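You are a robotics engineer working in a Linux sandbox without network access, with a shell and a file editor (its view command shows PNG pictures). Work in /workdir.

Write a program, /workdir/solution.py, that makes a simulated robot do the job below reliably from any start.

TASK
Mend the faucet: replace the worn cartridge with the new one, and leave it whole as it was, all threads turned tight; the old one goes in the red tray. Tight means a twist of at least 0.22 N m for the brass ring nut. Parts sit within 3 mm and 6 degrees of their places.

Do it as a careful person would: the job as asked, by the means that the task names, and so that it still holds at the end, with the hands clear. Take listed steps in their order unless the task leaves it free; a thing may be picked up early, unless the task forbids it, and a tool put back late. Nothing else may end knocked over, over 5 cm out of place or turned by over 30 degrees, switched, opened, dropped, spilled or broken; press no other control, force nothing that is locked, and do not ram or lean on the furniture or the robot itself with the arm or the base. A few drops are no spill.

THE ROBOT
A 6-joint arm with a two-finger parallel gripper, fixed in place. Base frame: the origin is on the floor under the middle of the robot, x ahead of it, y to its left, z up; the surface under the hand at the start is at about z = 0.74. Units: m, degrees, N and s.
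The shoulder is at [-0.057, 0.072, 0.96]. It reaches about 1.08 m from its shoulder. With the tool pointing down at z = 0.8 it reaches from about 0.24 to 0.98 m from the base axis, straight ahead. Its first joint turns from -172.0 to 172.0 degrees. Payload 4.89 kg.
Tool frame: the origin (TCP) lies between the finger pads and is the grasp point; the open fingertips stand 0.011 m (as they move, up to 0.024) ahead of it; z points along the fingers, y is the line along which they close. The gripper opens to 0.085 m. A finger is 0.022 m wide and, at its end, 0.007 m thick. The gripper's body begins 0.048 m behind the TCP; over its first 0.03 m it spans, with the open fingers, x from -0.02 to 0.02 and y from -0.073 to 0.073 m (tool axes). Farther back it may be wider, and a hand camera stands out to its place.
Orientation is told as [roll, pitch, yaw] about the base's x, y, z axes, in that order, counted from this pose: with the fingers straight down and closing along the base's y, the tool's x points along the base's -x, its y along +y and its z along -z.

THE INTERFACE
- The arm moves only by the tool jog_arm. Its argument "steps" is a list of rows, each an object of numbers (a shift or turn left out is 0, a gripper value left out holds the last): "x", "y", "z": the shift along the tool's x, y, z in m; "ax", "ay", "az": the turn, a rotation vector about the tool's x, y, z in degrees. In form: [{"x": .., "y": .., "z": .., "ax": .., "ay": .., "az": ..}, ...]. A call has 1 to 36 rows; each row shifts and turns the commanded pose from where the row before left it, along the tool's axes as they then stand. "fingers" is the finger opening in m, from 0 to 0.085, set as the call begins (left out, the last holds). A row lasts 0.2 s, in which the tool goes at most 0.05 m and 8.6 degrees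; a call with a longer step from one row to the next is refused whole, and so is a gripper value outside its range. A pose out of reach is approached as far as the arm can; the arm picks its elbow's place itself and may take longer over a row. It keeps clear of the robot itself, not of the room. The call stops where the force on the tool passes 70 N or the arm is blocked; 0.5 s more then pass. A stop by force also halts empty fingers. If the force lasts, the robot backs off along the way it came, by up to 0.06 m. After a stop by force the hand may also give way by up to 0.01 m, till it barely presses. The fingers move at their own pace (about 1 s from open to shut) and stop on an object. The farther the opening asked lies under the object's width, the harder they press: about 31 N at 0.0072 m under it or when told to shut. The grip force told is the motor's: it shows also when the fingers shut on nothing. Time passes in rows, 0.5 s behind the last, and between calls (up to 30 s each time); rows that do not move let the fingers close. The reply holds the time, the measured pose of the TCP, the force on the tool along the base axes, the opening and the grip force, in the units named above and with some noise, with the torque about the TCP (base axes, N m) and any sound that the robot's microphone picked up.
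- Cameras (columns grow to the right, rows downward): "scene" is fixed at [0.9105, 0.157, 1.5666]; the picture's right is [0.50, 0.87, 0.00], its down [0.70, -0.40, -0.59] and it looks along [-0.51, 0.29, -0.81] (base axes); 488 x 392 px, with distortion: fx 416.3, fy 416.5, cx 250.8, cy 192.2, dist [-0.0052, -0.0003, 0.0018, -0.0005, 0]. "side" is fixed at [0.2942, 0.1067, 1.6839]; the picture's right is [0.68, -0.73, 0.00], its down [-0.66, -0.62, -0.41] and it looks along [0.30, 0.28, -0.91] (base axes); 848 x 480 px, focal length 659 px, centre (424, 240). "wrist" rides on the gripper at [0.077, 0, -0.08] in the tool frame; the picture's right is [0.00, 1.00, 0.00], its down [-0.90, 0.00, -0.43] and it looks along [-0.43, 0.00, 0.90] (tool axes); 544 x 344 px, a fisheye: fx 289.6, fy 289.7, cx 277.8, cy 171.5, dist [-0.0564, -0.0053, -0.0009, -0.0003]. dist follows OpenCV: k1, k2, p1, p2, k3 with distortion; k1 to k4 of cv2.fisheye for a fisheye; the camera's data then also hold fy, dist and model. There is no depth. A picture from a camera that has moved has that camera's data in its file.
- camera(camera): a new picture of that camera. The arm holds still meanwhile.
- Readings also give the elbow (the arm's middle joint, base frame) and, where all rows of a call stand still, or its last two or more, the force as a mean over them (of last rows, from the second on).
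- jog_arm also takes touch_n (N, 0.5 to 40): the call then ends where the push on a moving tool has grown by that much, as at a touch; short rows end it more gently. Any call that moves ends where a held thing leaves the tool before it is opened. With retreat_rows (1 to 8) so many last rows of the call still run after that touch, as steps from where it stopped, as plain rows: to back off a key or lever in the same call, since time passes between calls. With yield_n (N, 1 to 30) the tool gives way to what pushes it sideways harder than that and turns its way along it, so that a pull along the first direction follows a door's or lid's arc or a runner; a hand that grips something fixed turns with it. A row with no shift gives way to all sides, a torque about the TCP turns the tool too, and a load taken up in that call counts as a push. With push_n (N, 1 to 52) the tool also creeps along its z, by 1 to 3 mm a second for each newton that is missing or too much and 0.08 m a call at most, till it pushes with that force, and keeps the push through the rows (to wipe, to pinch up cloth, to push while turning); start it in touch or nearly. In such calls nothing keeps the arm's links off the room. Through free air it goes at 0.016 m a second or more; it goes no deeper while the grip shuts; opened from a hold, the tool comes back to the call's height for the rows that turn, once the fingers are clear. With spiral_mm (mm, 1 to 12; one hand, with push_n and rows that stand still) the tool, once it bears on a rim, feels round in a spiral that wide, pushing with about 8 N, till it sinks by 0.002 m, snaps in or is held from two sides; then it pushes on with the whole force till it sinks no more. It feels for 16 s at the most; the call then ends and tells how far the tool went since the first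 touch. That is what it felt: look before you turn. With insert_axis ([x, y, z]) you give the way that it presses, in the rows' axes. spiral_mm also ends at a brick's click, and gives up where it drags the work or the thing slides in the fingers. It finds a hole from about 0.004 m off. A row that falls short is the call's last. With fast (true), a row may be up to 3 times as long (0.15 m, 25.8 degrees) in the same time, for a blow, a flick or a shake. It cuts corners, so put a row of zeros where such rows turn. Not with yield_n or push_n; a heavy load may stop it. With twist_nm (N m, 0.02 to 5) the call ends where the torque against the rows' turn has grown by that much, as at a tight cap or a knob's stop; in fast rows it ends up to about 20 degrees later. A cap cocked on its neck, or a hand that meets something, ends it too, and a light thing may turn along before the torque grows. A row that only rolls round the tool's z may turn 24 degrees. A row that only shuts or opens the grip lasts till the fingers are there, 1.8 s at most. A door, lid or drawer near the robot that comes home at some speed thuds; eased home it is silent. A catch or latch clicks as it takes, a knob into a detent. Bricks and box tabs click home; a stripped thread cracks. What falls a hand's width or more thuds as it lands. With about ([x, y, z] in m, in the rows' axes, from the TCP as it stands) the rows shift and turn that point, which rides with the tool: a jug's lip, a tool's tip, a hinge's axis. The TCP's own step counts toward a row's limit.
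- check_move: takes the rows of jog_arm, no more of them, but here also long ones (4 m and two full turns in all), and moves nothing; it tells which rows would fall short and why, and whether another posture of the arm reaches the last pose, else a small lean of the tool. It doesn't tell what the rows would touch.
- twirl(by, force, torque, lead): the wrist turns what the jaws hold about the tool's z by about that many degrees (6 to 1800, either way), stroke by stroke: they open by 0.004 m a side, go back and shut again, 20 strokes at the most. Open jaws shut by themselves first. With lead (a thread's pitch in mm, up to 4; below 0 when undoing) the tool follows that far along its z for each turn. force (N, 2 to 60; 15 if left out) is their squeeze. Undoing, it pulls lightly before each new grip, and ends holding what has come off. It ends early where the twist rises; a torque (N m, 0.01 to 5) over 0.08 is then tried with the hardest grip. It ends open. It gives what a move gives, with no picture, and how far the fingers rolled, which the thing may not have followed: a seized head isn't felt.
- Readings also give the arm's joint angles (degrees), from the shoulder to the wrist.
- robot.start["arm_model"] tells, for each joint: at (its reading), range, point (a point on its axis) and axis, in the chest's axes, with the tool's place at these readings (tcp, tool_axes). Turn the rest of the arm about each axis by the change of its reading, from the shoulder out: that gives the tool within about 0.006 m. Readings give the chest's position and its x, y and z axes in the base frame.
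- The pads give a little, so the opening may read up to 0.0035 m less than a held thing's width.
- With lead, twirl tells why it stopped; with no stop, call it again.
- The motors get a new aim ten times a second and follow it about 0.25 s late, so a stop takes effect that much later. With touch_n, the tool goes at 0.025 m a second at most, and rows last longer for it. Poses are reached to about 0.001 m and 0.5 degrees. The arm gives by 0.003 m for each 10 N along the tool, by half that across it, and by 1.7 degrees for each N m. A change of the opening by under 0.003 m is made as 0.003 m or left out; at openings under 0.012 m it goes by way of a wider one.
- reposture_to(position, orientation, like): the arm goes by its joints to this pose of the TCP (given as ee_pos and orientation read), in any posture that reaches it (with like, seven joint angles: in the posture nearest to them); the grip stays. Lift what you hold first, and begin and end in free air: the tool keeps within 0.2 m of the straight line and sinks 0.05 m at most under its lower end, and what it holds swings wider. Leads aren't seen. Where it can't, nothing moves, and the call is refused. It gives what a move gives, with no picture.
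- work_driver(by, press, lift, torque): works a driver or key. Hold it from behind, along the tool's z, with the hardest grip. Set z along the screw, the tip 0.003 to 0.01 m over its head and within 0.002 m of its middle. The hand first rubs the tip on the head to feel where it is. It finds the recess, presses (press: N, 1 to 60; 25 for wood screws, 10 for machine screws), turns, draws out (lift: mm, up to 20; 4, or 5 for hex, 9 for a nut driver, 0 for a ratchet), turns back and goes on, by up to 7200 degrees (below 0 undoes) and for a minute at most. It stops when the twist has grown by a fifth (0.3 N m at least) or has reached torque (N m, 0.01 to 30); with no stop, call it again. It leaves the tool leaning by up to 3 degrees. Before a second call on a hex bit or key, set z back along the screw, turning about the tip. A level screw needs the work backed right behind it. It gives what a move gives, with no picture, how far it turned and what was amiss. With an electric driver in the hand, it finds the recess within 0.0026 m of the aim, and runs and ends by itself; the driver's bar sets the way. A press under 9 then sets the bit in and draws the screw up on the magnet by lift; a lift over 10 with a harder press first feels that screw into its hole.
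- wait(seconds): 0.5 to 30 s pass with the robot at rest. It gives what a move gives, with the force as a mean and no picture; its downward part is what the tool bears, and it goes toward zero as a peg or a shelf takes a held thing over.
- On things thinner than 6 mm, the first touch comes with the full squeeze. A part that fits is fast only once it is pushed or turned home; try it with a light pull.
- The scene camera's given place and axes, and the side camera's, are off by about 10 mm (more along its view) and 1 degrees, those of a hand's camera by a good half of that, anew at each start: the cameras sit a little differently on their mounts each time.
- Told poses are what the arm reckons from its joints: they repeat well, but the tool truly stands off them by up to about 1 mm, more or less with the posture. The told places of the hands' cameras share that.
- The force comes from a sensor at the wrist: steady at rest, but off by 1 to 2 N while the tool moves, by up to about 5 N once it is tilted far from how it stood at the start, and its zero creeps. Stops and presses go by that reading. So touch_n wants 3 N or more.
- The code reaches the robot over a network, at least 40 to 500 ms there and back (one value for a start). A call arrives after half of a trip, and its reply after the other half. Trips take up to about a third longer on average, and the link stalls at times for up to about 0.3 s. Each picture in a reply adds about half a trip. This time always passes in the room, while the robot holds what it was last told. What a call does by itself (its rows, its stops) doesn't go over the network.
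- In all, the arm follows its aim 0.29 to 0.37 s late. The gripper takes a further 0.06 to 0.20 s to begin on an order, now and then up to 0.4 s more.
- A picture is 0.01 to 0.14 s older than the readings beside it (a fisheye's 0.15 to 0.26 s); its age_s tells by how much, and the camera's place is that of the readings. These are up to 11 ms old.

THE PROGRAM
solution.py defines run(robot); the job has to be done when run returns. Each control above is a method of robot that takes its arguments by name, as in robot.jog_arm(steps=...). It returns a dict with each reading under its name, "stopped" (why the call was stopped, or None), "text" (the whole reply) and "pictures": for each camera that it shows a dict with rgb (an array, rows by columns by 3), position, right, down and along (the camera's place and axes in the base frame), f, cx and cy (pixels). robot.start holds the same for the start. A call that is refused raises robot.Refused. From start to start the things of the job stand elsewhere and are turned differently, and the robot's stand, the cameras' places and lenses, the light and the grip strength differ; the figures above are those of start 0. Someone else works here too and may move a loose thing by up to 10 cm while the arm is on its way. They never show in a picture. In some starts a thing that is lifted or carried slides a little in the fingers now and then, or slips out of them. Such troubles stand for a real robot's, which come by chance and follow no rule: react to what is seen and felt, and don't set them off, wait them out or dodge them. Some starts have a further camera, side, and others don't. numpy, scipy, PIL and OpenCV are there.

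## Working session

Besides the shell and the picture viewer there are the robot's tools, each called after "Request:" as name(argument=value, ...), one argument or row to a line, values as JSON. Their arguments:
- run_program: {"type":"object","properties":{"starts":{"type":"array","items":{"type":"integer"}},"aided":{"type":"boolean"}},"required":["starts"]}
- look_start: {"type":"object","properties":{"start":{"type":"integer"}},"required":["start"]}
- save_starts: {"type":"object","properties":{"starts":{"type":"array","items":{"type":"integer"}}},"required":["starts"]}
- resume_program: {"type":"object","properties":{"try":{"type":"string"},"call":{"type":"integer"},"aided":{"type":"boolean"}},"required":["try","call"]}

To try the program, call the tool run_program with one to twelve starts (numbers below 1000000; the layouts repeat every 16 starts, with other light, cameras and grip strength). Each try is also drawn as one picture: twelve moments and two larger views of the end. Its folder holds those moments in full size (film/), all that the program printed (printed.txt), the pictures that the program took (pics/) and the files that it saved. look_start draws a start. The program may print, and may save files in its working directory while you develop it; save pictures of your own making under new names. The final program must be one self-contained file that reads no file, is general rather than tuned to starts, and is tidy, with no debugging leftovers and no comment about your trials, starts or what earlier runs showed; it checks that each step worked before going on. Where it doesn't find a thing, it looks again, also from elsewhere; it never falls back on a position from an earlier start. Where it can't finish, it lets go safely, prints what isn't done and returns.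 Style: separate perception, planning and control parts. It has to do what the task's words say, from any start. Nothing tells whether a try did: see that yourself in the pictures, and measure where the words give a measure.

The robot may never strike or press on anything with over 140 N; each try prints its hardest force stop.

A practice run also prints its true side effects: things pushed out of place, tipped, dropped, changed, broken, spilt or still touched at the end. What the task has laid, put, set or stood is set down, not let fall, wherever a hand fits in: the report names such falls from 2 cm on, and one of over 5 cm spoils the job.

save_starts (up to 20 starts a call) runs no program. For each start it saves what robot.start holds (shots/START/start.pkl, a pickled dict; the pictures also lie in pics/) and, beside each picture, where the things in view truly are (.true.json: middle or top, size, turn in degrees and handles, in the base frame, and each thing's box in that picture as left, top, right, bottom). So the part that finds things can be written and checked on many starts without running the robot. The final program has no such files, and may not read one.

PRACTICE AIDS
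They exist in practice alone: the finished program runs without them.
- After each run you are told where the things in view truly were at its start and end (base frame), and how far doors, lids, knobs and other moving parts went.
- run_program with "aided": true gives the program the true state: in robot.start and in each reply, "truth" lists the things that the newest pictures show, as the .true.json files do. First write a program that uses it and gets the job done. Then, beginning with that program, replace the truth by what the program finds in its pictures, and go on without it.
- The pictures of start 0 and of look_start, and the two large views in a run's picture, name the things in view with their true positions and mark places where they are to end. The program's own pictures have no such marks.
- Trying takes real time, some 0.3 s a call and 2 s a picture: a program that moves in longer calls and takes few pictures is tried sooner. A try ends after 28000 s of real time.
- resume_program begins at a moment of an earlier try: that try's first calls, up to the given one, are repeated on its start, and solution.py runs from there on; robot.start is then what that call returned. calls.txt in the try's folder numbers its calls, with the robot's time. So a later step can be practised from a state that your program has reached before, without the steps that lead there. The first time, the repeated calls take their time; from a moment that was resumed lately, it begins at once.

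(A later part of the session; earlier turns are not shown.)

View /workdir/tmp/all_scene.png

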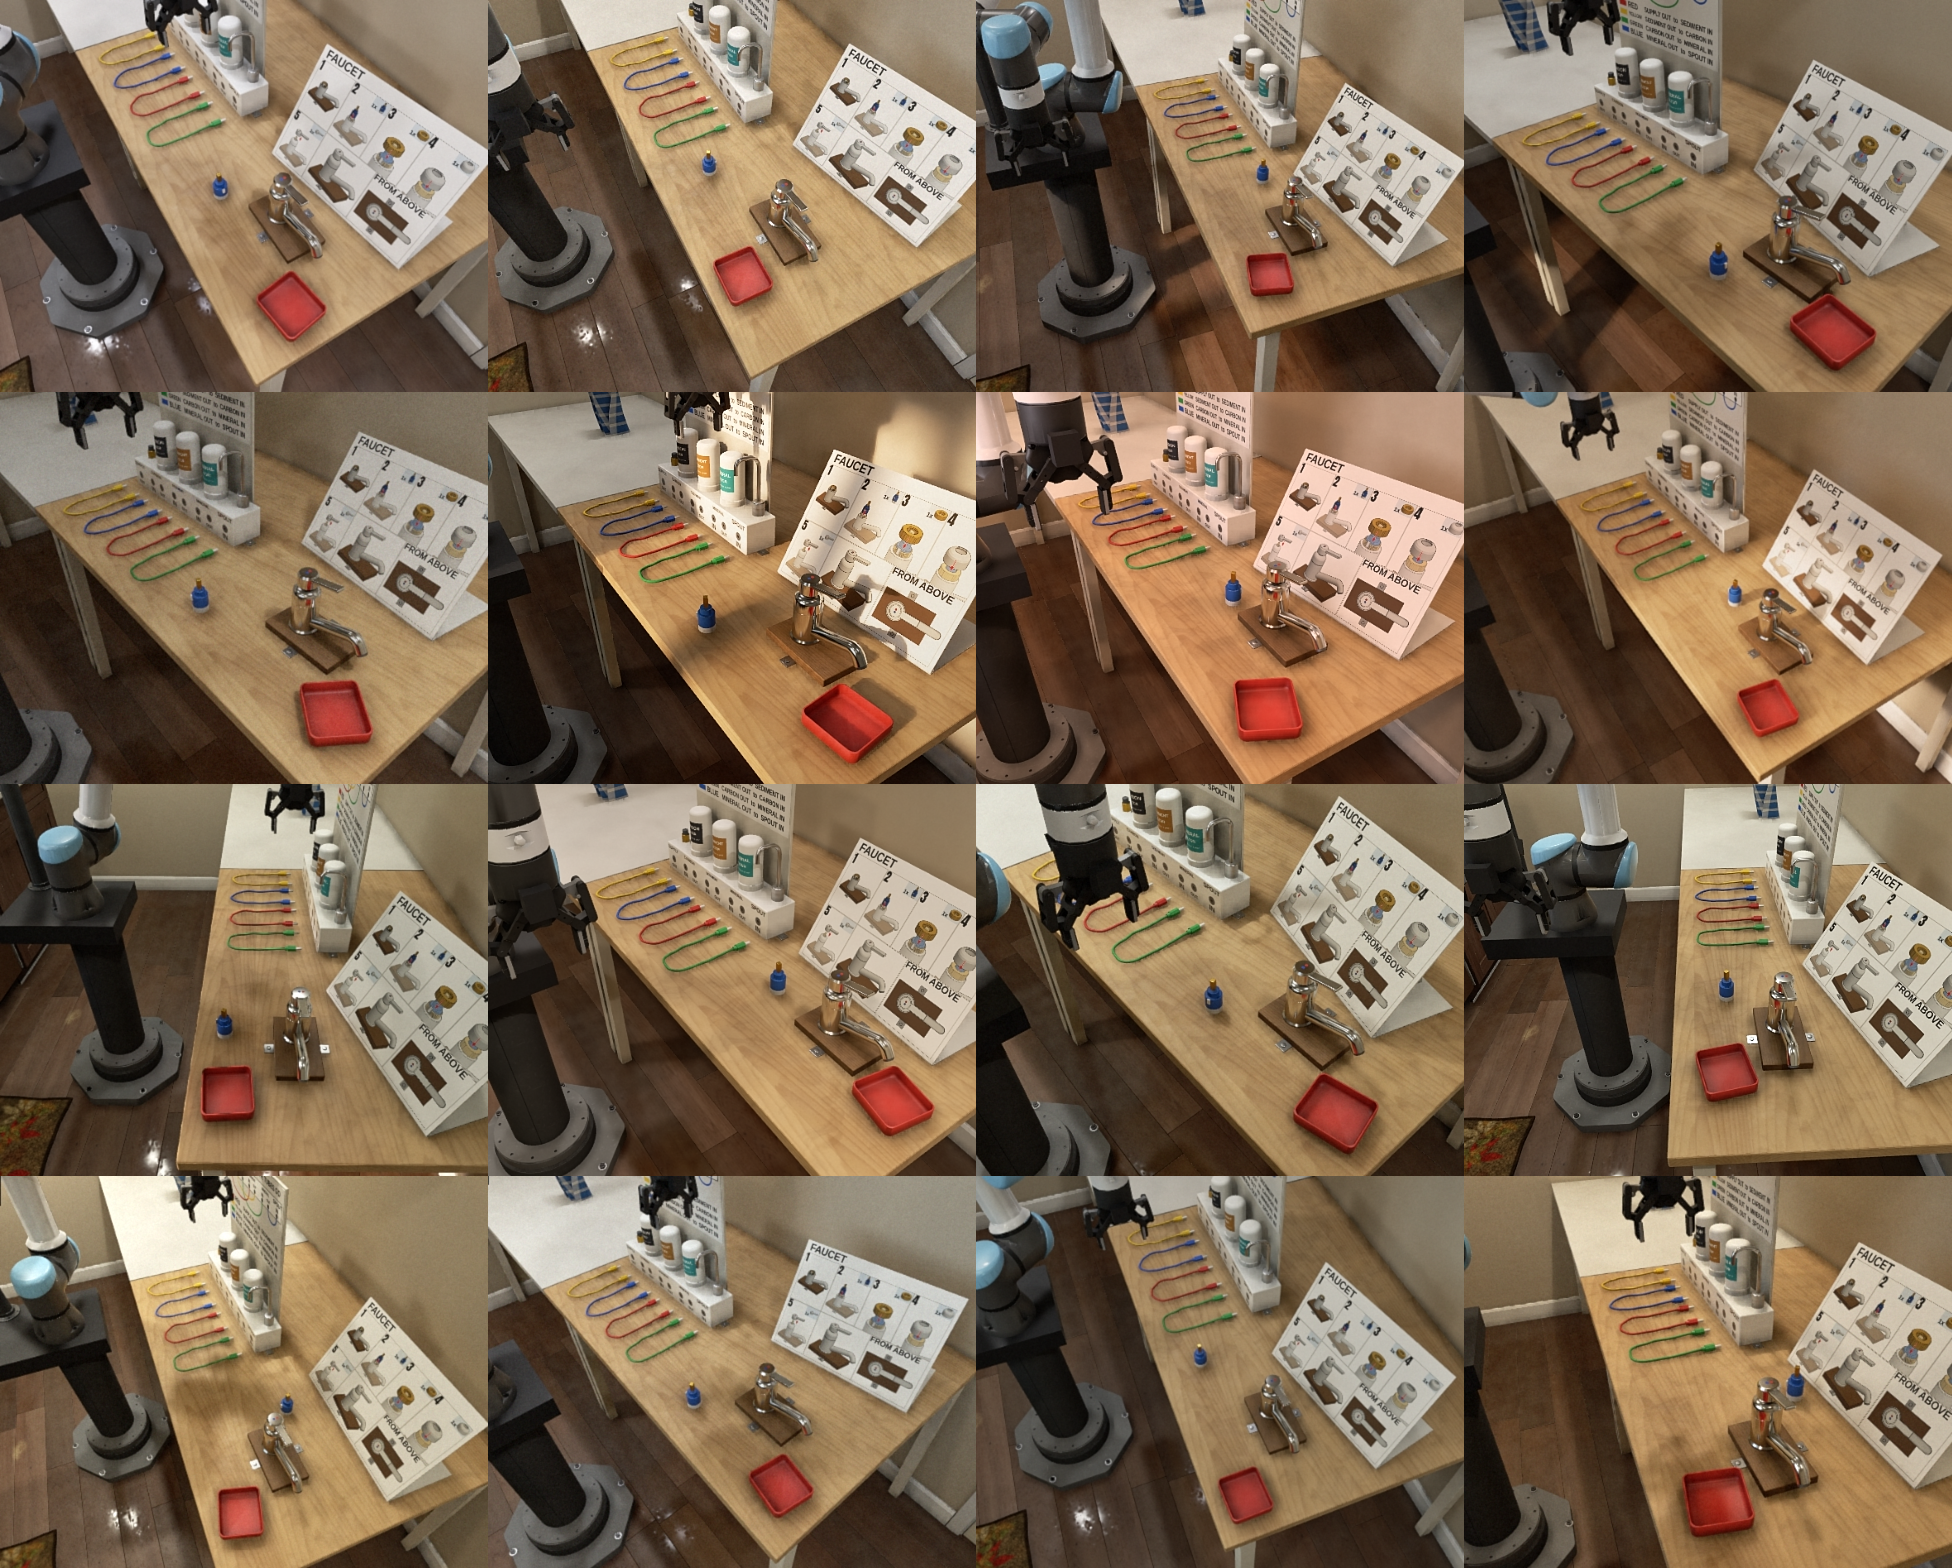

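View /workdir/tmp/all_side.png

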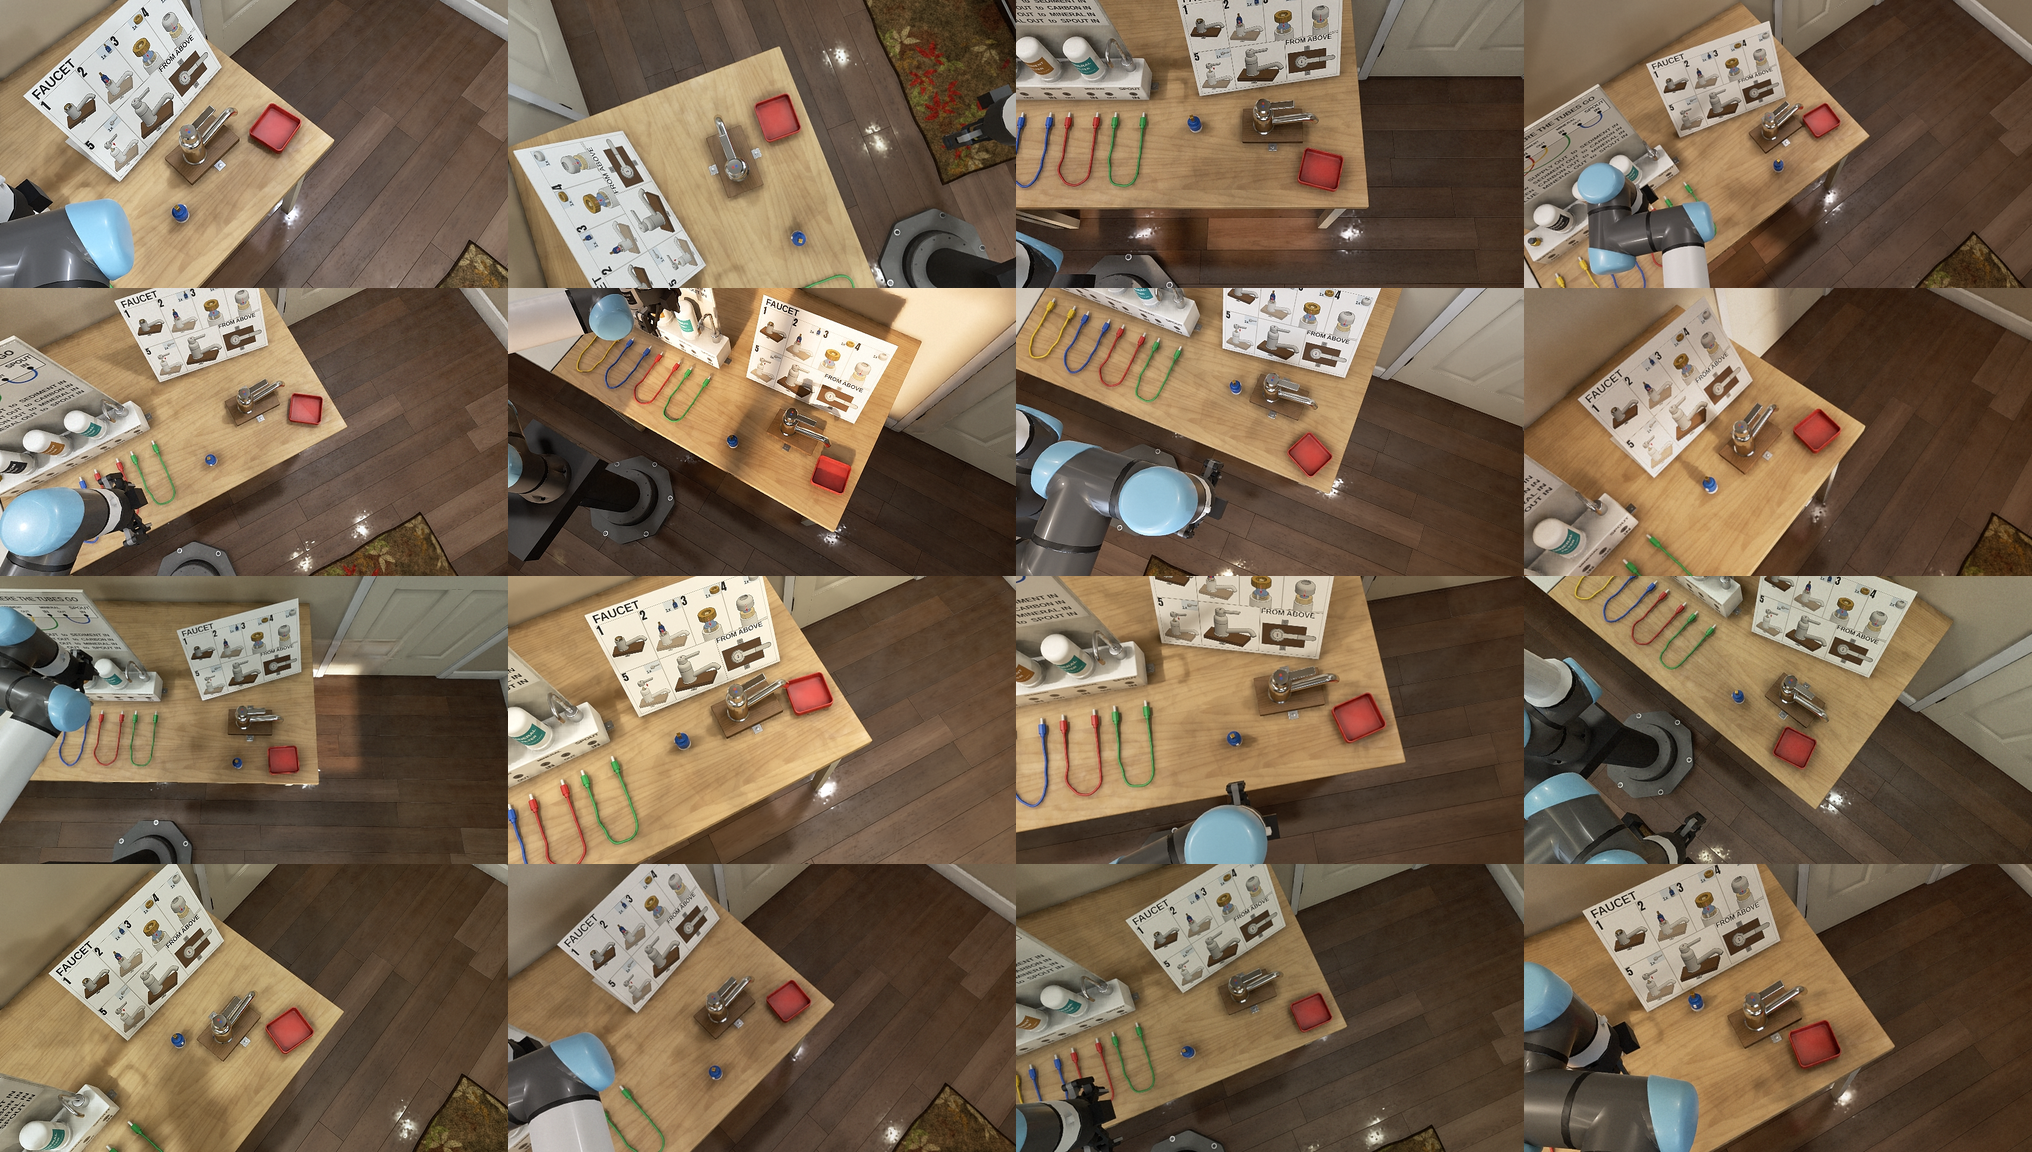

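View /workdir/tmp/card0.png

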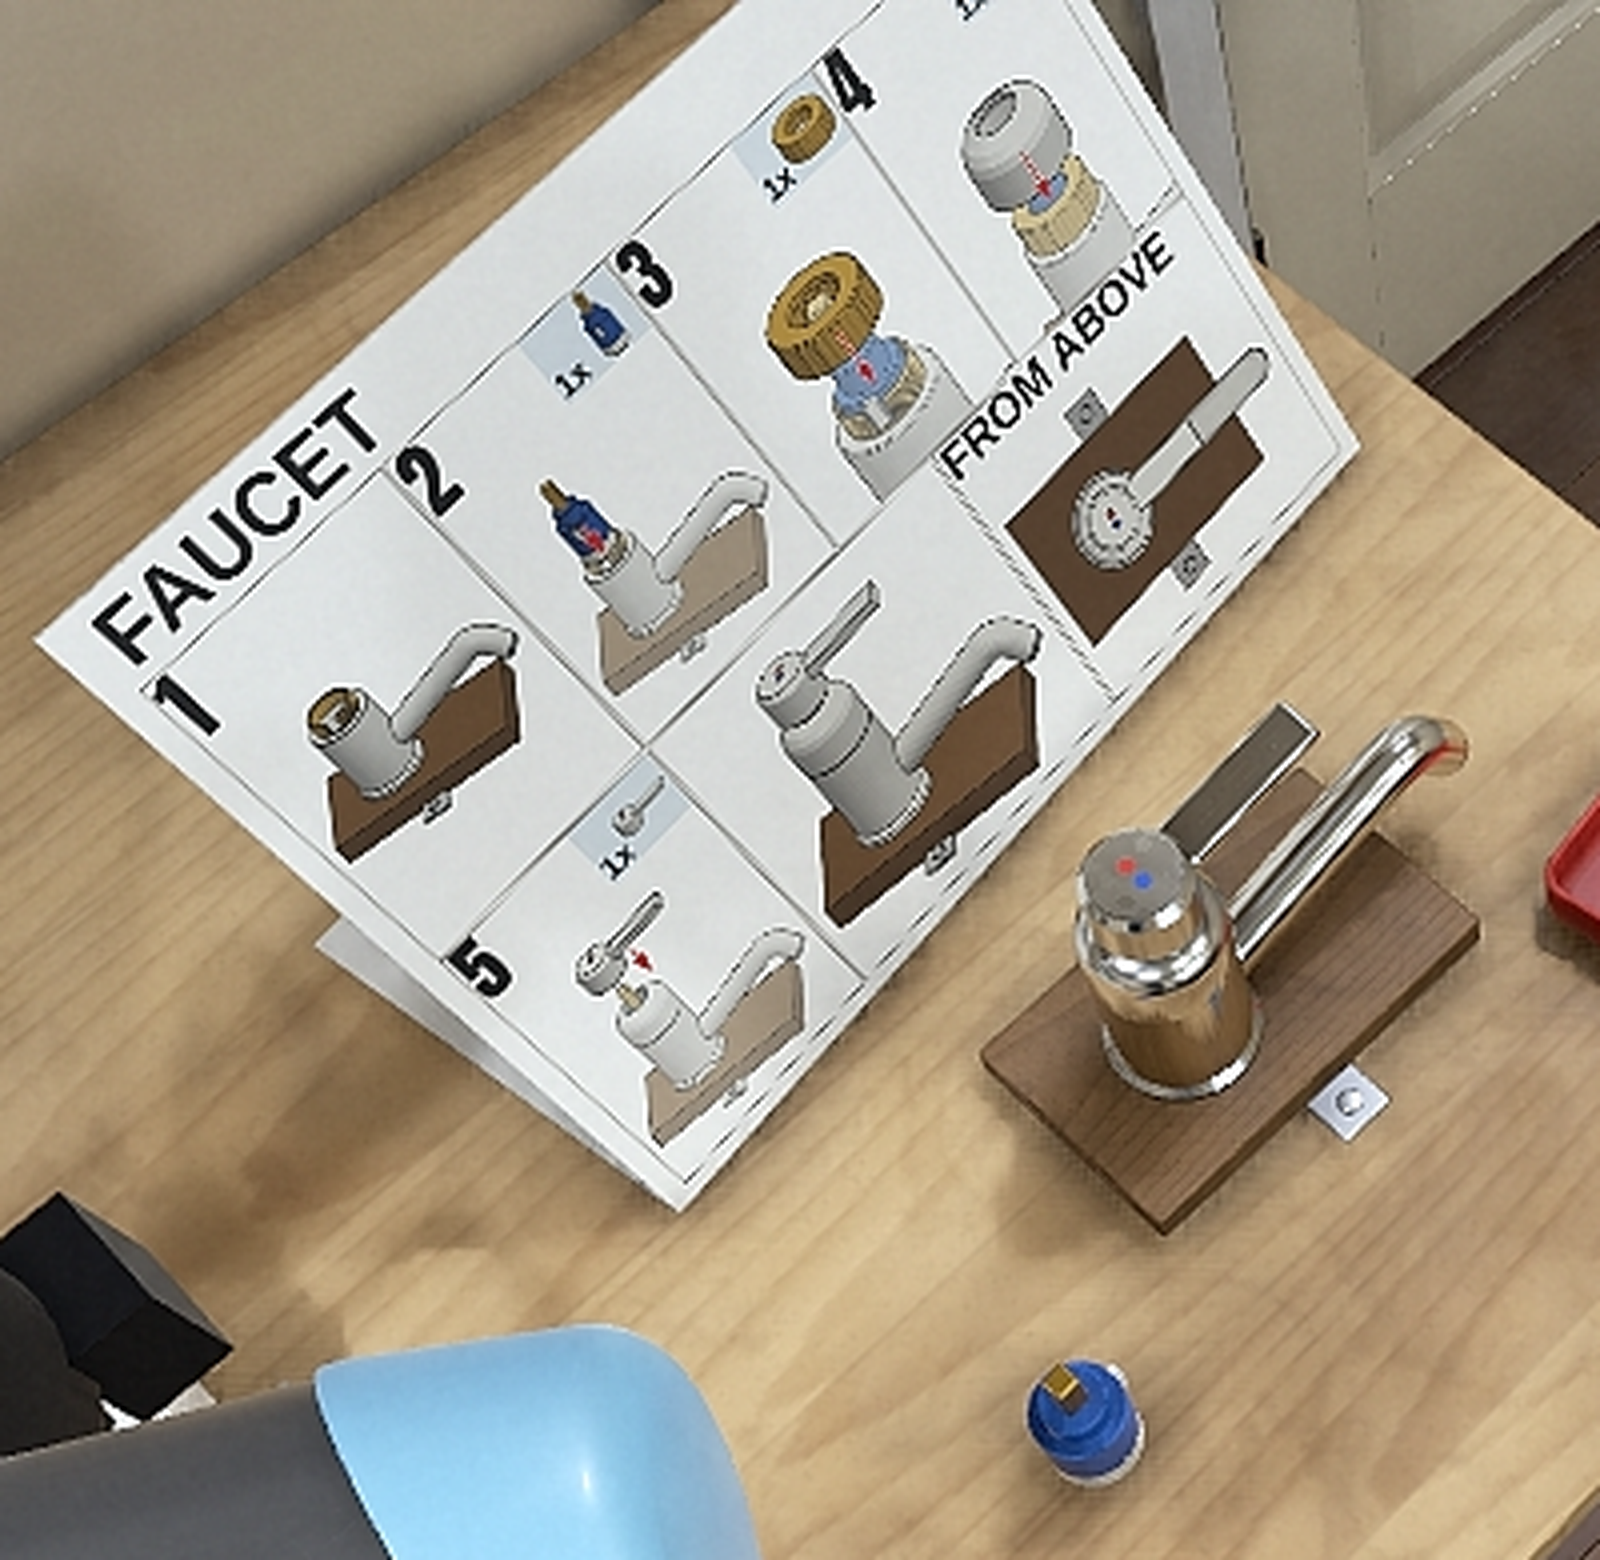

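```bash
mkdir -p /workdir/dev; cd /workdir; cat > dev/lib.py <<'EOF'
import numpy as np, cv2, pickle
from scipy.spatial.transform import Rotation as Rot
np.set_printoptions(precision=4, suppress=True, linewidth=160)
R0 = np.diag([-1., 1., -1.])
def rot_of(o): return Rot.from_euler('xyz', o, degrees=True).as_matrix() @ R0
def down(yaw, pitch=0., roll=0.):
    return Rot.from_euler('xyz', [roll, pitch, yaw], degrees=True).as_matrix() @ R0
class A:
    def __init__(s, robot):
        s.r = robot; s.last = robot.start; s.log=[]; s.truth={}
        s.note(robot.start,'start')
    def note(s, d, tag, full=False):
        s.last = d
        for t in (d.get('truth') or []):
            if isinstance(t,dict): s.truth[t['name']] = t
        print(f"[{tag}] t={d['t']:.1f} p={d['ee_pos']} o={d['orientation']} F={d['ft_force']} T={d['ft_torque']} gap={d['finger_gap']} g={d['grip_force']} j6={d['joint angles'][-1]} stop={d['stopped']} pics={list(d.get('pictures',{}))}")
        extra=[l for l in d['text'].split('\n') if not l.startswith(('t:','ee_pos','orientation','ft_','finger_gap','grip_force','joint angles','elbow','chest'))]
        if extra: print('      ',' | '.join(extra)[:600])
        return d
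    @property
    def p(s): return np.array(s.last['ee_pos'])
    @property
    def R(s): return rot_of(s.last['orientation'])
    def rows(s, p, R, v=0.04, w=8.):
        p0, Rc = s.p, s.R
        rv = Rot.from_matrix(Rc.T @ R).as_rotvec(degrees=True)
        if np.hypot(rv[0],rv[1])<1e-3 : pass
        n = int(max(1, np.ceil(np.linalg.norm(p - p0) / v), np.ceil(np.linalg.norm(rv) / w)))
        out = []
        for i in range(n):
            d = Rc.T @ ((p - p0) / n)
            out.append(dict(x=d[0], y=d[1], z=d[2], ax=rv[0]/n, ay=rv[1]/n, az=rv[2]/n))
            Rc = Rc @ Rot.from_rotvec(rv / n, degrees=True).as_matrix()
        return [{k: float(x) for k, x in r.items()} for r in out]
    def go(s, p, R=None, v=0.04, w=8., tag='go', hold=0, **kw):
        R = s.R if R is None else R
        rows = s.rows(np.array(p, float), R, v, w)+[{'x':0.}]*hold
        while rows:
            d = s.note(s.r.jog_arm(steps=rows[:36], **kw), tag); rows = rows[36:]
            if d['stopped']: break
        return d
    def jog(s, steps, tag='jog', **kw): return s.note(s.r.jog_arm(steps=steps, **kw), tag)
    def grip(s, g, n=3): return s.jog([{'x':0.}]*n, tag=f'grip{g}', fingers=g)
    def pic(s, cam='wrist', tag='pic'):
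        d = s.note(s.r.camera(camera=cam), tag)
        s.log.append((tag,{k:v for k,v in d.items()}))
        return d['pictures'][cam]
    def save(s): pickle.dump(s.log, open('log.pkl','wb'))
    def aim(s, target, dist, yaw, pitch=0., roll=0.):
        R = down(yaw, pitch, roll)
        c = np.array([0.077, 0, -0.08]); al = np.array([-0.43, 0, 0.903])
        return np.array(target) - R @ (c + al * dist), R
EOF
cat > dev/e1.py <<'EOF'
def run(robot):
    a = A(robot)
    print(robot.start.get('truth'))
    F = np.array([0.487,0.48,0.885]); C = np.array([0.36,0.393,0.80])
    a.go([0.40,0.43,1.0], down(0)); a.pic()
    a.go([0.487,0.48,0.96], down(0)); a.pic()
    a.go([0.487,0.48,0.92], down(0)); a.pic()
    a.go([0.487,0.48,0.92], down(90)); a.pic()
    a.go([0.487,0.48,1.0], down(90))
    p,R=a.aim([0.487,0.48,0.85],0.17,90,-40); print(p); a.go(p,R); a.pic()
    a.go([0.40,0.40,1.0], down(0))
    a.go([0.36,0.393,0.85], down(0)); a.pic()
    a.go([0.36,0.393,0.85], down(90)); a.pic()
    a.go([0.36,0.393,0.85], down(170)); a.pic()
    a.go([0.36,0.393,0.85], down(90));
    a.go([0.36,0.393,0.85], down(-50)); a.pic()
    a.go([0.36,0.393,1.0], down(0))
    a.go([0.47,0.55,1.02], down(90,-20)); a.pic()
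    a.save()
EOF
cat dev/lib.py dev/e1.py > solution.py
```

```text
(no output)
```

Request:
run_program(
  starts=[0],
  aided=true,
)

```text
start 0: the program crashed; ended at 3 s after 2 calls; force stops 0; side effects: none; picture: runs/002_start0/film.png
truly, at the start (base frame, m): new cartridge middle [0.36, 0.393, 0.779], turned 92.0 degrees; chrome dome cover middle [0.487, 0.48, 0.841], turned 0.0 degrees; chrome lever middle [0.517, 0.48, 0.879], turned 0.0 degrees; red tray top [0.681, 0.383, 0.744], turned 8.0 degrees; green tube plug middle [0.142, 0.497, 0.748], turned 0.0 degrees; green tube middle [0.102, 0.385, 0.744]; green tube plug middle [0.062, 0.497, 0.748], turned 0.0 degrees; red tube plug middle [0.009, 0.497, 0.748], turned 0.0 degrees; red tube middle [-0.031, 0.385, 0.744]; red tube plug middle [-0.071, 0.497, 0.748], turned 0.0 degrees
truly, at the end (base frame, m): new cartridge middle [0.36, 0.393, 0.779], turned 92.0 degrees; chrome dome cover middle [0.487, 0.48, 0.841], turned 0.0 degrees; chrome lever middle [0.517, 0.48, 0.879], turned 0.0 degrees; red tray top [0.681, 0.383, 0.744], turned 8.0 degrees; faucet leaflet middle [0.505, 0.692, 0.873], turned 8.0 degrees; green tube plug middle [0.142, 0.497, 0.748], turned 0.0 degrees; red tray middle [0.681, 0.383, 0.754], turned 8.0 degrees; green tube middle [0.102, 0.385, 0.744]; green tube plug middle [0.062, 0.497, 0.748], turned 0.0 degrees
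51 g=0.1 j6=58.4 stop=None pics=['scene', 'wrist', 'side']
[{'name': 'new cartridge', 'centre': [0.36, 0.393, 0.779], 'size': [0.035, 0.037, 0.078], 'yaw': 92.0, 'tilt': 0, 'foot_top_z': [0.74, 0.818]}, {'name': 'chrome dome cover', 'centre': [0.487, 0.48, 0.841], 'size': [0.053, 0.053, 0.031], 'yaw': 0.0, 'tilt': 0, 'foot_top_z': [0.826, 0.857]}, {'name': 'chrome lever', 'centre': [0.517, 0.48, 0.879], 'size': [0.1, 0.04, 0.036], 'yaw': 0.0, 'tilt': 0, 'foot_top_z': [0.861, 0.897]}, {'name': 'red tray', 'top': [0.681, 0.383, 0.744], 'size': [0.104, 0.094], 'yaw': 8.0}, {'name': 'green tube plug', 'centre': [0.142, 0.497, 0.748], 'size': [0.016, 0.016, 0.049], 'yaw': 0.0, 'tilt': 90, 'foot_top_z': [0.74, 0.756]}, {'name': 'green tube', 'centre': [0.102, 0.385, 0.744], 'corners': [[0.074, 0.318, 0.743], [0.131, 0.318, 0.743], [0.142, 0.475, 0.748], [0.062, 0.475, 0.748]], 'top_z': 0.748}, {'name': 'green tube plug', 'centre': [0.062, 0.497, 0.748], 'size': [0.016, 0.016, 0.049], 'yaw': 0.0, 'tilt': 90, 'foot_top_z': [0.74, 0.756]}, {'name': 'red tube plug', 'centre': [0.009, 0.497, 0.748], 'size': [0.016, 0.016, 0.049], 'yaw': 0.0, 'tilt': 90, 'foot_top_z': [0.74, 0.756]}, {'name': 'red tube', 'centre': [-0.031, 0.385, 0.744], 'corners': [[-0.056, 0.321, 0.743], [0.002, 0.324, 0.743], [0.009, 0.475, 0.748], [-0.071, 0.475, 0.748]], 'top_z': 0.748}, {'name': 'red tube plug', 'centre': [-0.071, 0.497, 0.748], 'size': [0.016, 0.016, 0.049], 'yaw': 0.0, 'tilt': 90, 'foot_top_z': [0.74, 0.756]}]
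[go] t=2.2 p=[0.4003, 0.4297, 1.0002] o=[0.0, 0.0, 0.0] F=[-0.2, 0.0, -0.8] T=[-0.01, -0.03, 0.02] gap=0.0851 g=0.2 j6=37.5 stop=None pics=[]
       joints allow a turn about the tool's z of: [130.0, -210.0]
Traceback (most recent call last):
  File "solution.py", line 57, in run
    a.go([0.40,0.43,1.0], down(0)); a.pic()
                                    ~~~~~^^
  File "solution.py", line 45, in pic
    d = s.note(s.r.camera(camera=cam), tag)
  File "solution.py", line 16, in note
    print(f"[{tag}] t={d['t']:.1f} p={d['ee_pos']} o={d['orientation']} F={d['ft_force']} T={d['ft_torque']} gap={d['finger_gap']} g={d['grip_force']} j6={d['joint angles'][-1]} stop={d['stopped']} pics={list(d.get('pictures',{}))}")
                       ~^^^^^
KeyError: 't'
```

```bash
cd /workdir; python3 - <<'EOF'
s=open('dev/lib.py').read()
s=s.replace("""        d = s.note(s.r.camera(camera=cam), tag)
        s.log.append((tag,{k:v for k,v in d.items()}))
""","""        d = s.r.camera(camera=cam)
        if not s.log: print({k:v for k,v in d.items() if k not in ('pictures','truth')})
        for t in (d.get('truth') or []): s.truth[t['name']] = t
        s.log.append((tag,dict(s.last, **d)))
""")
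s=s.replace("'elbow','chest'","'elbow','chest','joints allow'").replace(" pics={list(d.get('pictures',{}))}","")
open('dev/lib.py','w').write(s)
EOF
sed -i '/robot.start.get/d' dev/e1.py; cat dev/lib.py dev/e1.py > solution.py
```

```text
(no output)
```

Request:
run_program(
  starts=[0],
  aided=true,
)

```text
start 0: the program ran to its end; ended at 42 s after 24 calls; force stops 0; side effects: none; picture: runs/003_start0/film.png
truly, at the start (base frame, m): new cartridge middle [0.36, 0.393, 0.779], turned 92.0 degrees; chrome dome cover middle [0.487, 0.48, 0.841], turned 0.0 degrees; chrome lever middle [0.517, 0.48, 0.879], turned 0.0 degrees; red tray top [0.681, 0.383, 0.744], turned 8.0 degrees; green tube plug middle [0.142, 0.497, 0.748], turned 0.0 degrees; green tube middle [0.102, 0.385, 0.744]; green tube plug middle [0.062, 0.497, 0.748], turned 0.0 degrees; red tube plug middle [0.009, 0.497, 0.748], turned 0.0 degrees; red tube middle [-0.031, 0.385, 0.744]; red tube plug middle [-0.071, 0.497, 0.748], turned 0.0 degrees
truly, at the end (base frame, m): new cartridge middle [0.36, 0.393, 0.779], turned 92.0 degrees; chrome dome cover middle [0.487, 0.48, 0.841], turned 0.0 degrees; chrome lever middle [0.517, 0.48, 0.879], turned 0.0 degrees; red tray top [0.681, 0.383, 0.744], turned 8.0 degrees; faucet leaflet middle [0.505, 0.692, 0.873], turned 8.0 degrees; red tray middle [0.681, 0.383, 0.754], turned 8.0 degrees; green tube plug middle [0.142, 0.497, 0.748], turned 0.0 degrees
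[start] t=0.0 p=[0.1691, 0.432, 1.0571] o=[0.0, 0.0, 0.0] F=[0.0, 0.0, 0.0] T=[0.0, 0.0, 0.0] gap=0.0851 g=0.1 j6=58.4 stop=None
[go] t=2.2 p=[0.4003, 0.4297, 1.0002] o=[0.0, 0.0, 0.0] F=[-0.2, 0.0, -0.8] T=[-0.01, -0.03, 0.02] gap=0.0851 g=0.2 j6=37.5 stop=None
{'stopped': None, 'text': 'taken', 'taken': ''}
[go] t=4.2 p=[0.4872, 0.4806, 0.9591] o=[-0.1, 0.1, 0.0] F=[0.0, 1.0, -0.2] T=[-0.14, -0.03, 0.01] gap=0.0851 g=0.0 j6=36.4 stop=None
[go] t=6.0 p=[0.4869, 0.4797, 0.9211] o=[0.0, 0.0, 0.0] F=[0.6, 0.2, -0.1] T=[-0.02, 0.07, 0.01] gap=0.0851 g=0.1 j6=36.3 stop=None
[go] t=9.8 p=[0.4867, 0.4798, 0.9199] o=[0.1, -0.1, 90.0] F=[0.9, 0.2, -0.1] T=[-0.02, 0.14, 0.03] gap=0.0851 g=0.1 j6=-53.7 stop=None
[go] t=11.8 p=[0.4866, 0.4799, 1.0] o=[0.0, -0.1, 89.9] F=[0.1, -0.5, -0.3] T=[0.09, 0.02, -0.01] gap=0.0851 g=0.2 j6=-53.6 stop=None
[0.487  0.4357 0.9088]
[go] t=13.8 p=[0.4881, 0.4357, 0.9086] o=[-0.4, -40.0, 90.1] F=[-0.9, 0.2, 0.8] T=[-0.1, -0.11, -0.07] gap=0.0851 g=0.1 j6=-66.8 stop=None
[go] t=17.8 p=[0.4004, 0.4, 1.0006] o=[-0.1, 0.2, 0.2] F=[0.2, -0.5, -0.1] T=[0.07, 0.04, 0.01] gap=0.0851 g=0.2 j6=34.6 stop=None
[go] t=19.6 p=[0.3596, 0.3927, 0.8498] o=[-0.1, -0.2, 0.3] F=[0.2, 0.5, -0.9] T=[-0.06, 0.03, 0.03] gap=0.0851 g=0.0 j6=36.7 stop=None
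[go] t=23.4 p=[0.3596, 0.3928, 0.8495] o=[-0.1, -0.2, 90.0] F=[-0.2, -0.2, 0.0] T=[0.03, -0.01, 0.02] gap=0.0851 g=0.1 j6=-53.2 stop=None
[go] t=27.0 p=[0.3595, 0.3928, 0.8494] o=[0.0, -0.2, 169.7] F=[-0.6, -0.1, 0.5] T=[0.03, -0.07, 0.02] gap=0.0851 g=0.1 j6=-132.9 stop=None
[go] t=30.4 p=[0.3599, 0.393, 0.8508] o=[0.0, 0.1, 90.1] F=[0.5, 0.6, 0.2] T=[-0.09, 0.06, 0.01] gap=0.0851 g=0.0 j6=-53.1 stop=None
[go] t=35.1 p=[0.36, 0.393, 0.8501] o=[0.0, 0.1, -50.0] F=[-0.3, 0.6, -0.4] T=[-0.1, -0.03, 0.0] gap=0.0851 g=0.0 j6=86.9 stop=None
[go] t=38.0 p=[0.3601, 0.3936, 1.0006] o=[-0.1, -0.2, 0.0] F=[0.5, 0.2, -0.5] T=[-0.03, 0.07, 0.0] gap=0.0851 g=0.1 j6=37.1 stop=None
[go] t=41.4 p=[0.4708, 0.5495, 1.0195] o=[0.2, -19.8, 89.9] F=[-0.9, -0.4, 0.6] T=[0.01, -0.14, -0.03] gap=0.0851 g=0.0 j6=-52.0 stop=None
```

```bash
cd /workdir; ls runs/003_start0 runs/003_start0/pics; cat runs/003_start0/calls.txt | head -8 | cut -c1-200; cat > dev/mont.py <<'EOF'
import sys,glob
from PIL import Image
# usage: mont.py out cols scale crop|- files...
out,cols,sc,crop=sys.argv[1],int(sys.argv[2]),float(sys.argv[3]),sys.argv[4]
fs=sys.argv[5:]
ims=[Image.open(f).convert('RGB') for f in fs]
if crop!='-': ims=[i.crop(tuple(map(int,crop.split(',')))) for i in ims]
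w,h=[int(v*sc) for v in ims[0].size]
M=Image.new('RGB',(w*cols,h*((len(ims)+cols-1)//cols)))
for i,im in enumerate(ims): M.paste(im.resize((w,h),Image.LANCZOS),((i%cols)*w,(i//cols)*h))
M.save(out)
EOF
python3 dev/mont.py tmp/m.png 3 1.15 - $(ls runs/003_start0/pics/*wrist.png | tail -n 10)
```

```text
runs/003_start0:
calls.txt
film
film.png
log.pkl
pics
printed.txt
solution.py

runs/003_start0/pics:
000_scene.json
000_scene.png
000_side.json
000_side.png
000_wrist.json
000_wrist.png
002_wrist.json
002_wrist.png
004_wrist.json
004_wrist.png
007_wrist.json
007_wrist.png
009_wrist.json
009_wrist.png
013_wrist.json
013_wrist.png
017_wrist.json
017_wrist.png
020_wrist.json
020_wrist.png
022_wrist.json
022_wrist.png
026_wrist.json
026_wrist.png
030_wrist.json
030_wrist.png
1 2.2 s jog_arm
2 2.5 s camera
3 4.2 s jog_arm
4 4.5 s camera
5 6.0 s jog_arm
6 6.3 s camera
7 9.8 s jog_arm
8 10.1 s camera
```

View /workdir/tmp/m.png

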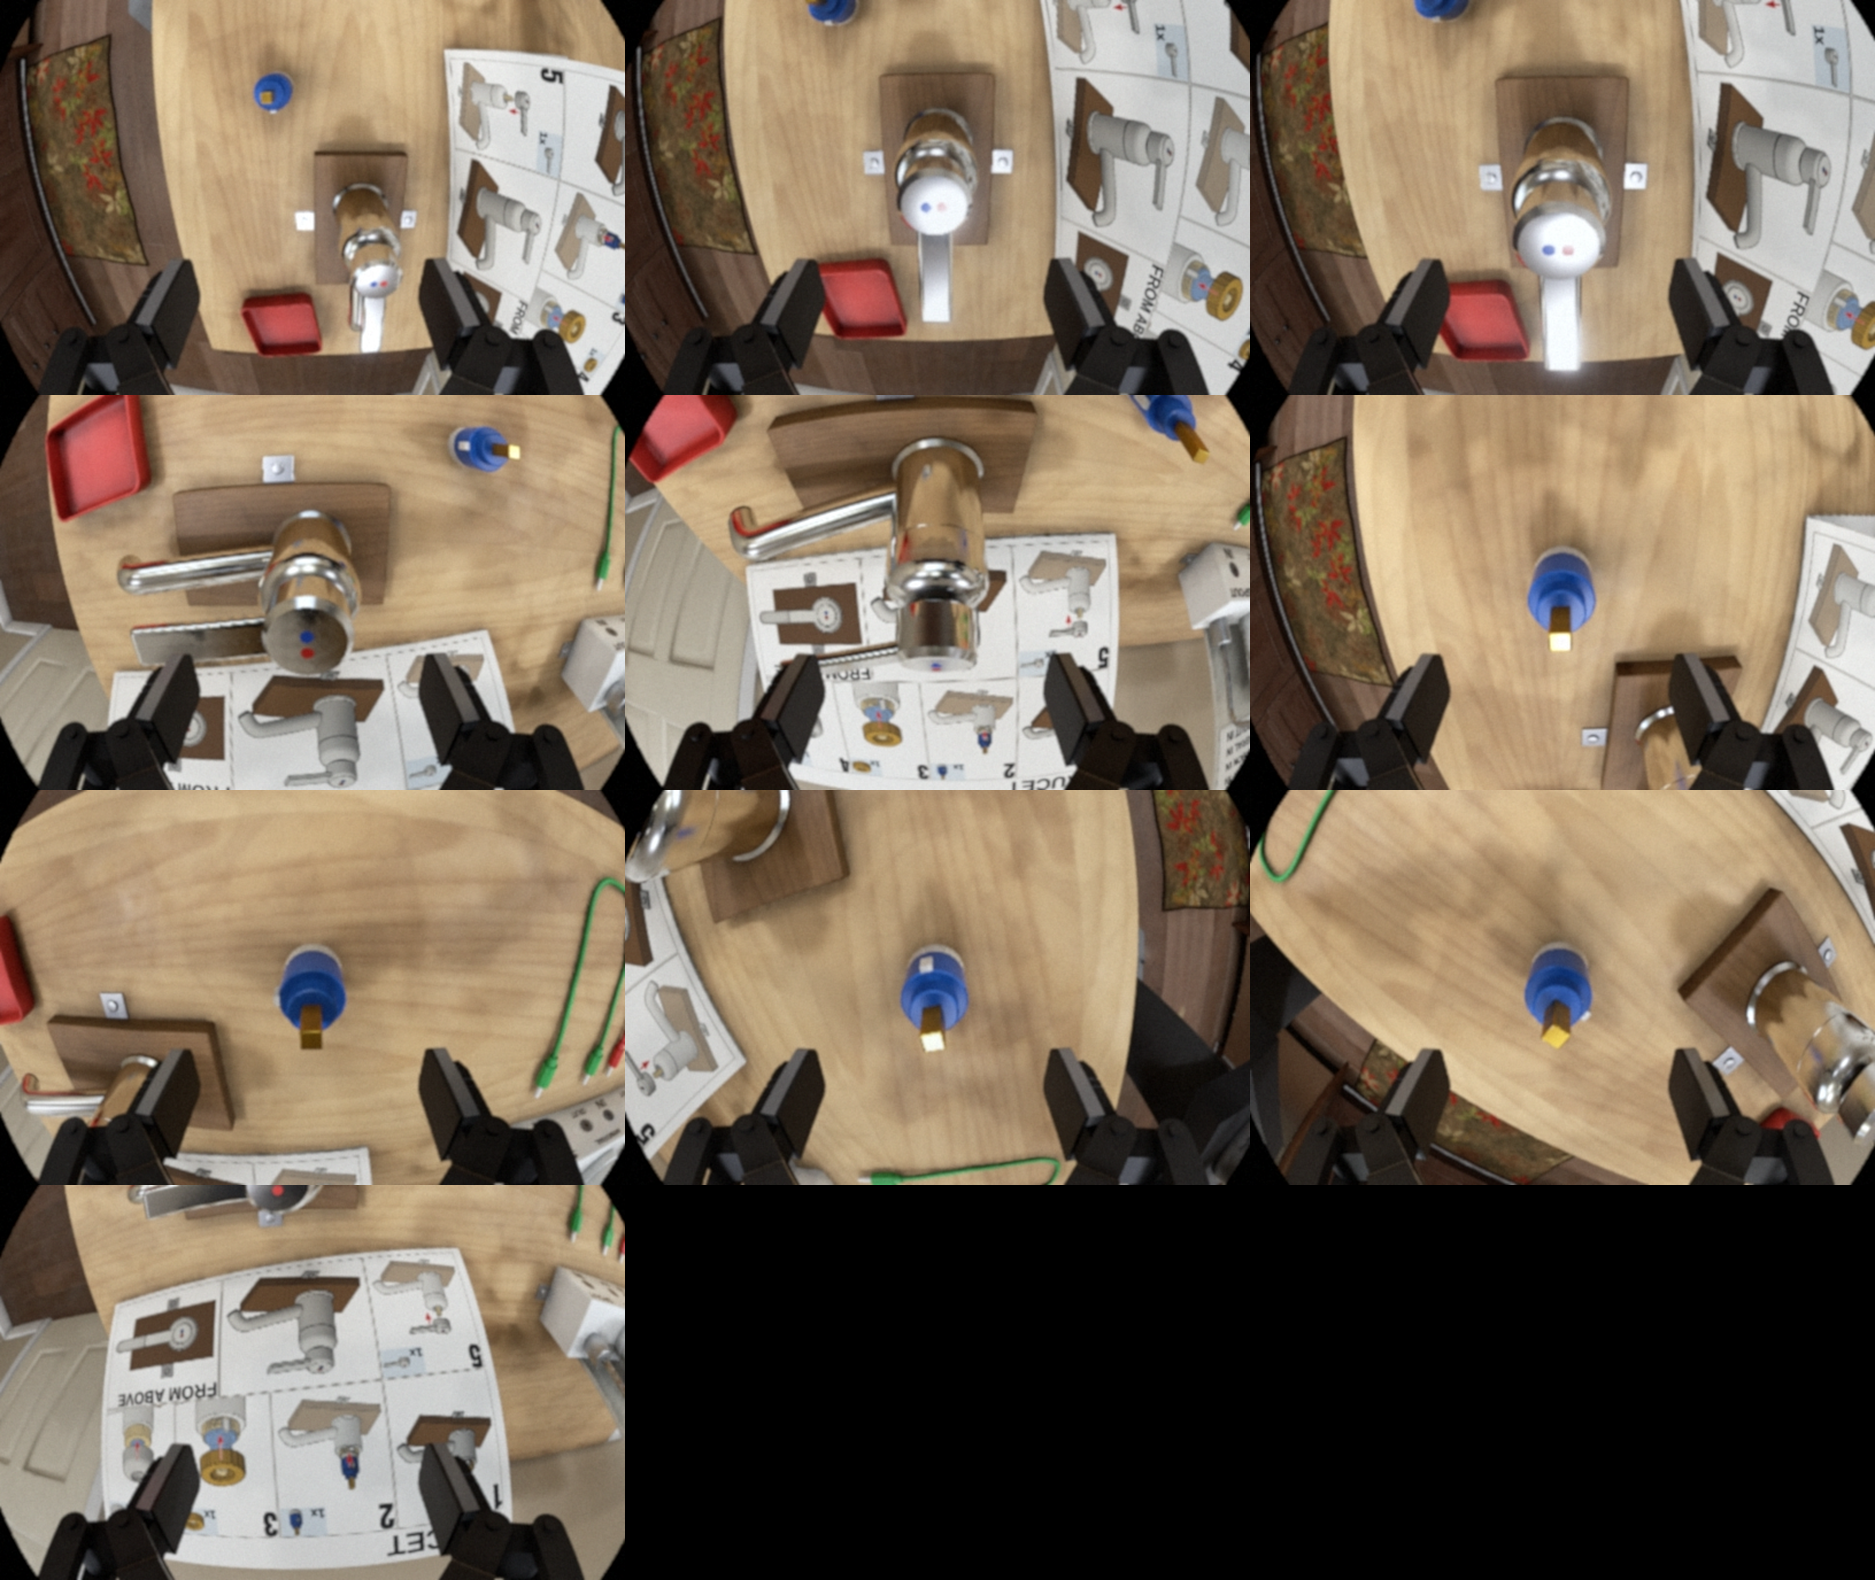

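```bash
cd /workdir; cat > dev/e2.py <<'EOF'
def run(robot):
    a = A(robot)
    F = np.array([0.487,0.48,0.])
    Z = lambda z: np.array([0,0,z])
    a.go(F+Z(0.96), down(0))
    a.go(F+Z(0.882), down(0), v=0.02, fingers=0.06, hold=3)
    a.grip(0.0, 4)
    a.grip(0.0, 4)
    for i in range(8):
        a.jog([{'z':-0.002},{'x':0.},{'x':0.},{'x':0.}], tag='pull')
    a.go(F+Z(0.95), v=0.01, hold=3)
    a.pic()
    L = np.array([0.50,0.37,0.])
    a.go(L+Z(0.95), down(0))
    a.go(L+Z(0.78), down(0))
    a.go(L+Z(0.755), down(0), v=0.002, touch_n=4)
    a.pic()
    a.grip(0.06)
    a.go(L+Z(0.85), down(0)); a.pic()
    a.go(L+Z(0.95), down(0))
    a.go(F+Z(0.93), down(0), fingers=0.085); a.pic()
    p,R=a.aim([0.487,0.48,0.85],0.17,90,-40); a.go(F+Z(0.95), down(90)); a.go(p,R); a.pic()
    a.go(F+Z(0.95), down(90))
    a.go(F+Z(0.853), down(0), hold=3)
    a.grip(0.0, 4)
    for i in range(4):
        a.jog([{'z':-0.001},{'x':0.},{'x':0.},{'x':0.}], tag='pull')
    a.save()
EOF
cat dev/lib.py dev/e2.py > solution.py
```

```text
(no output)
```

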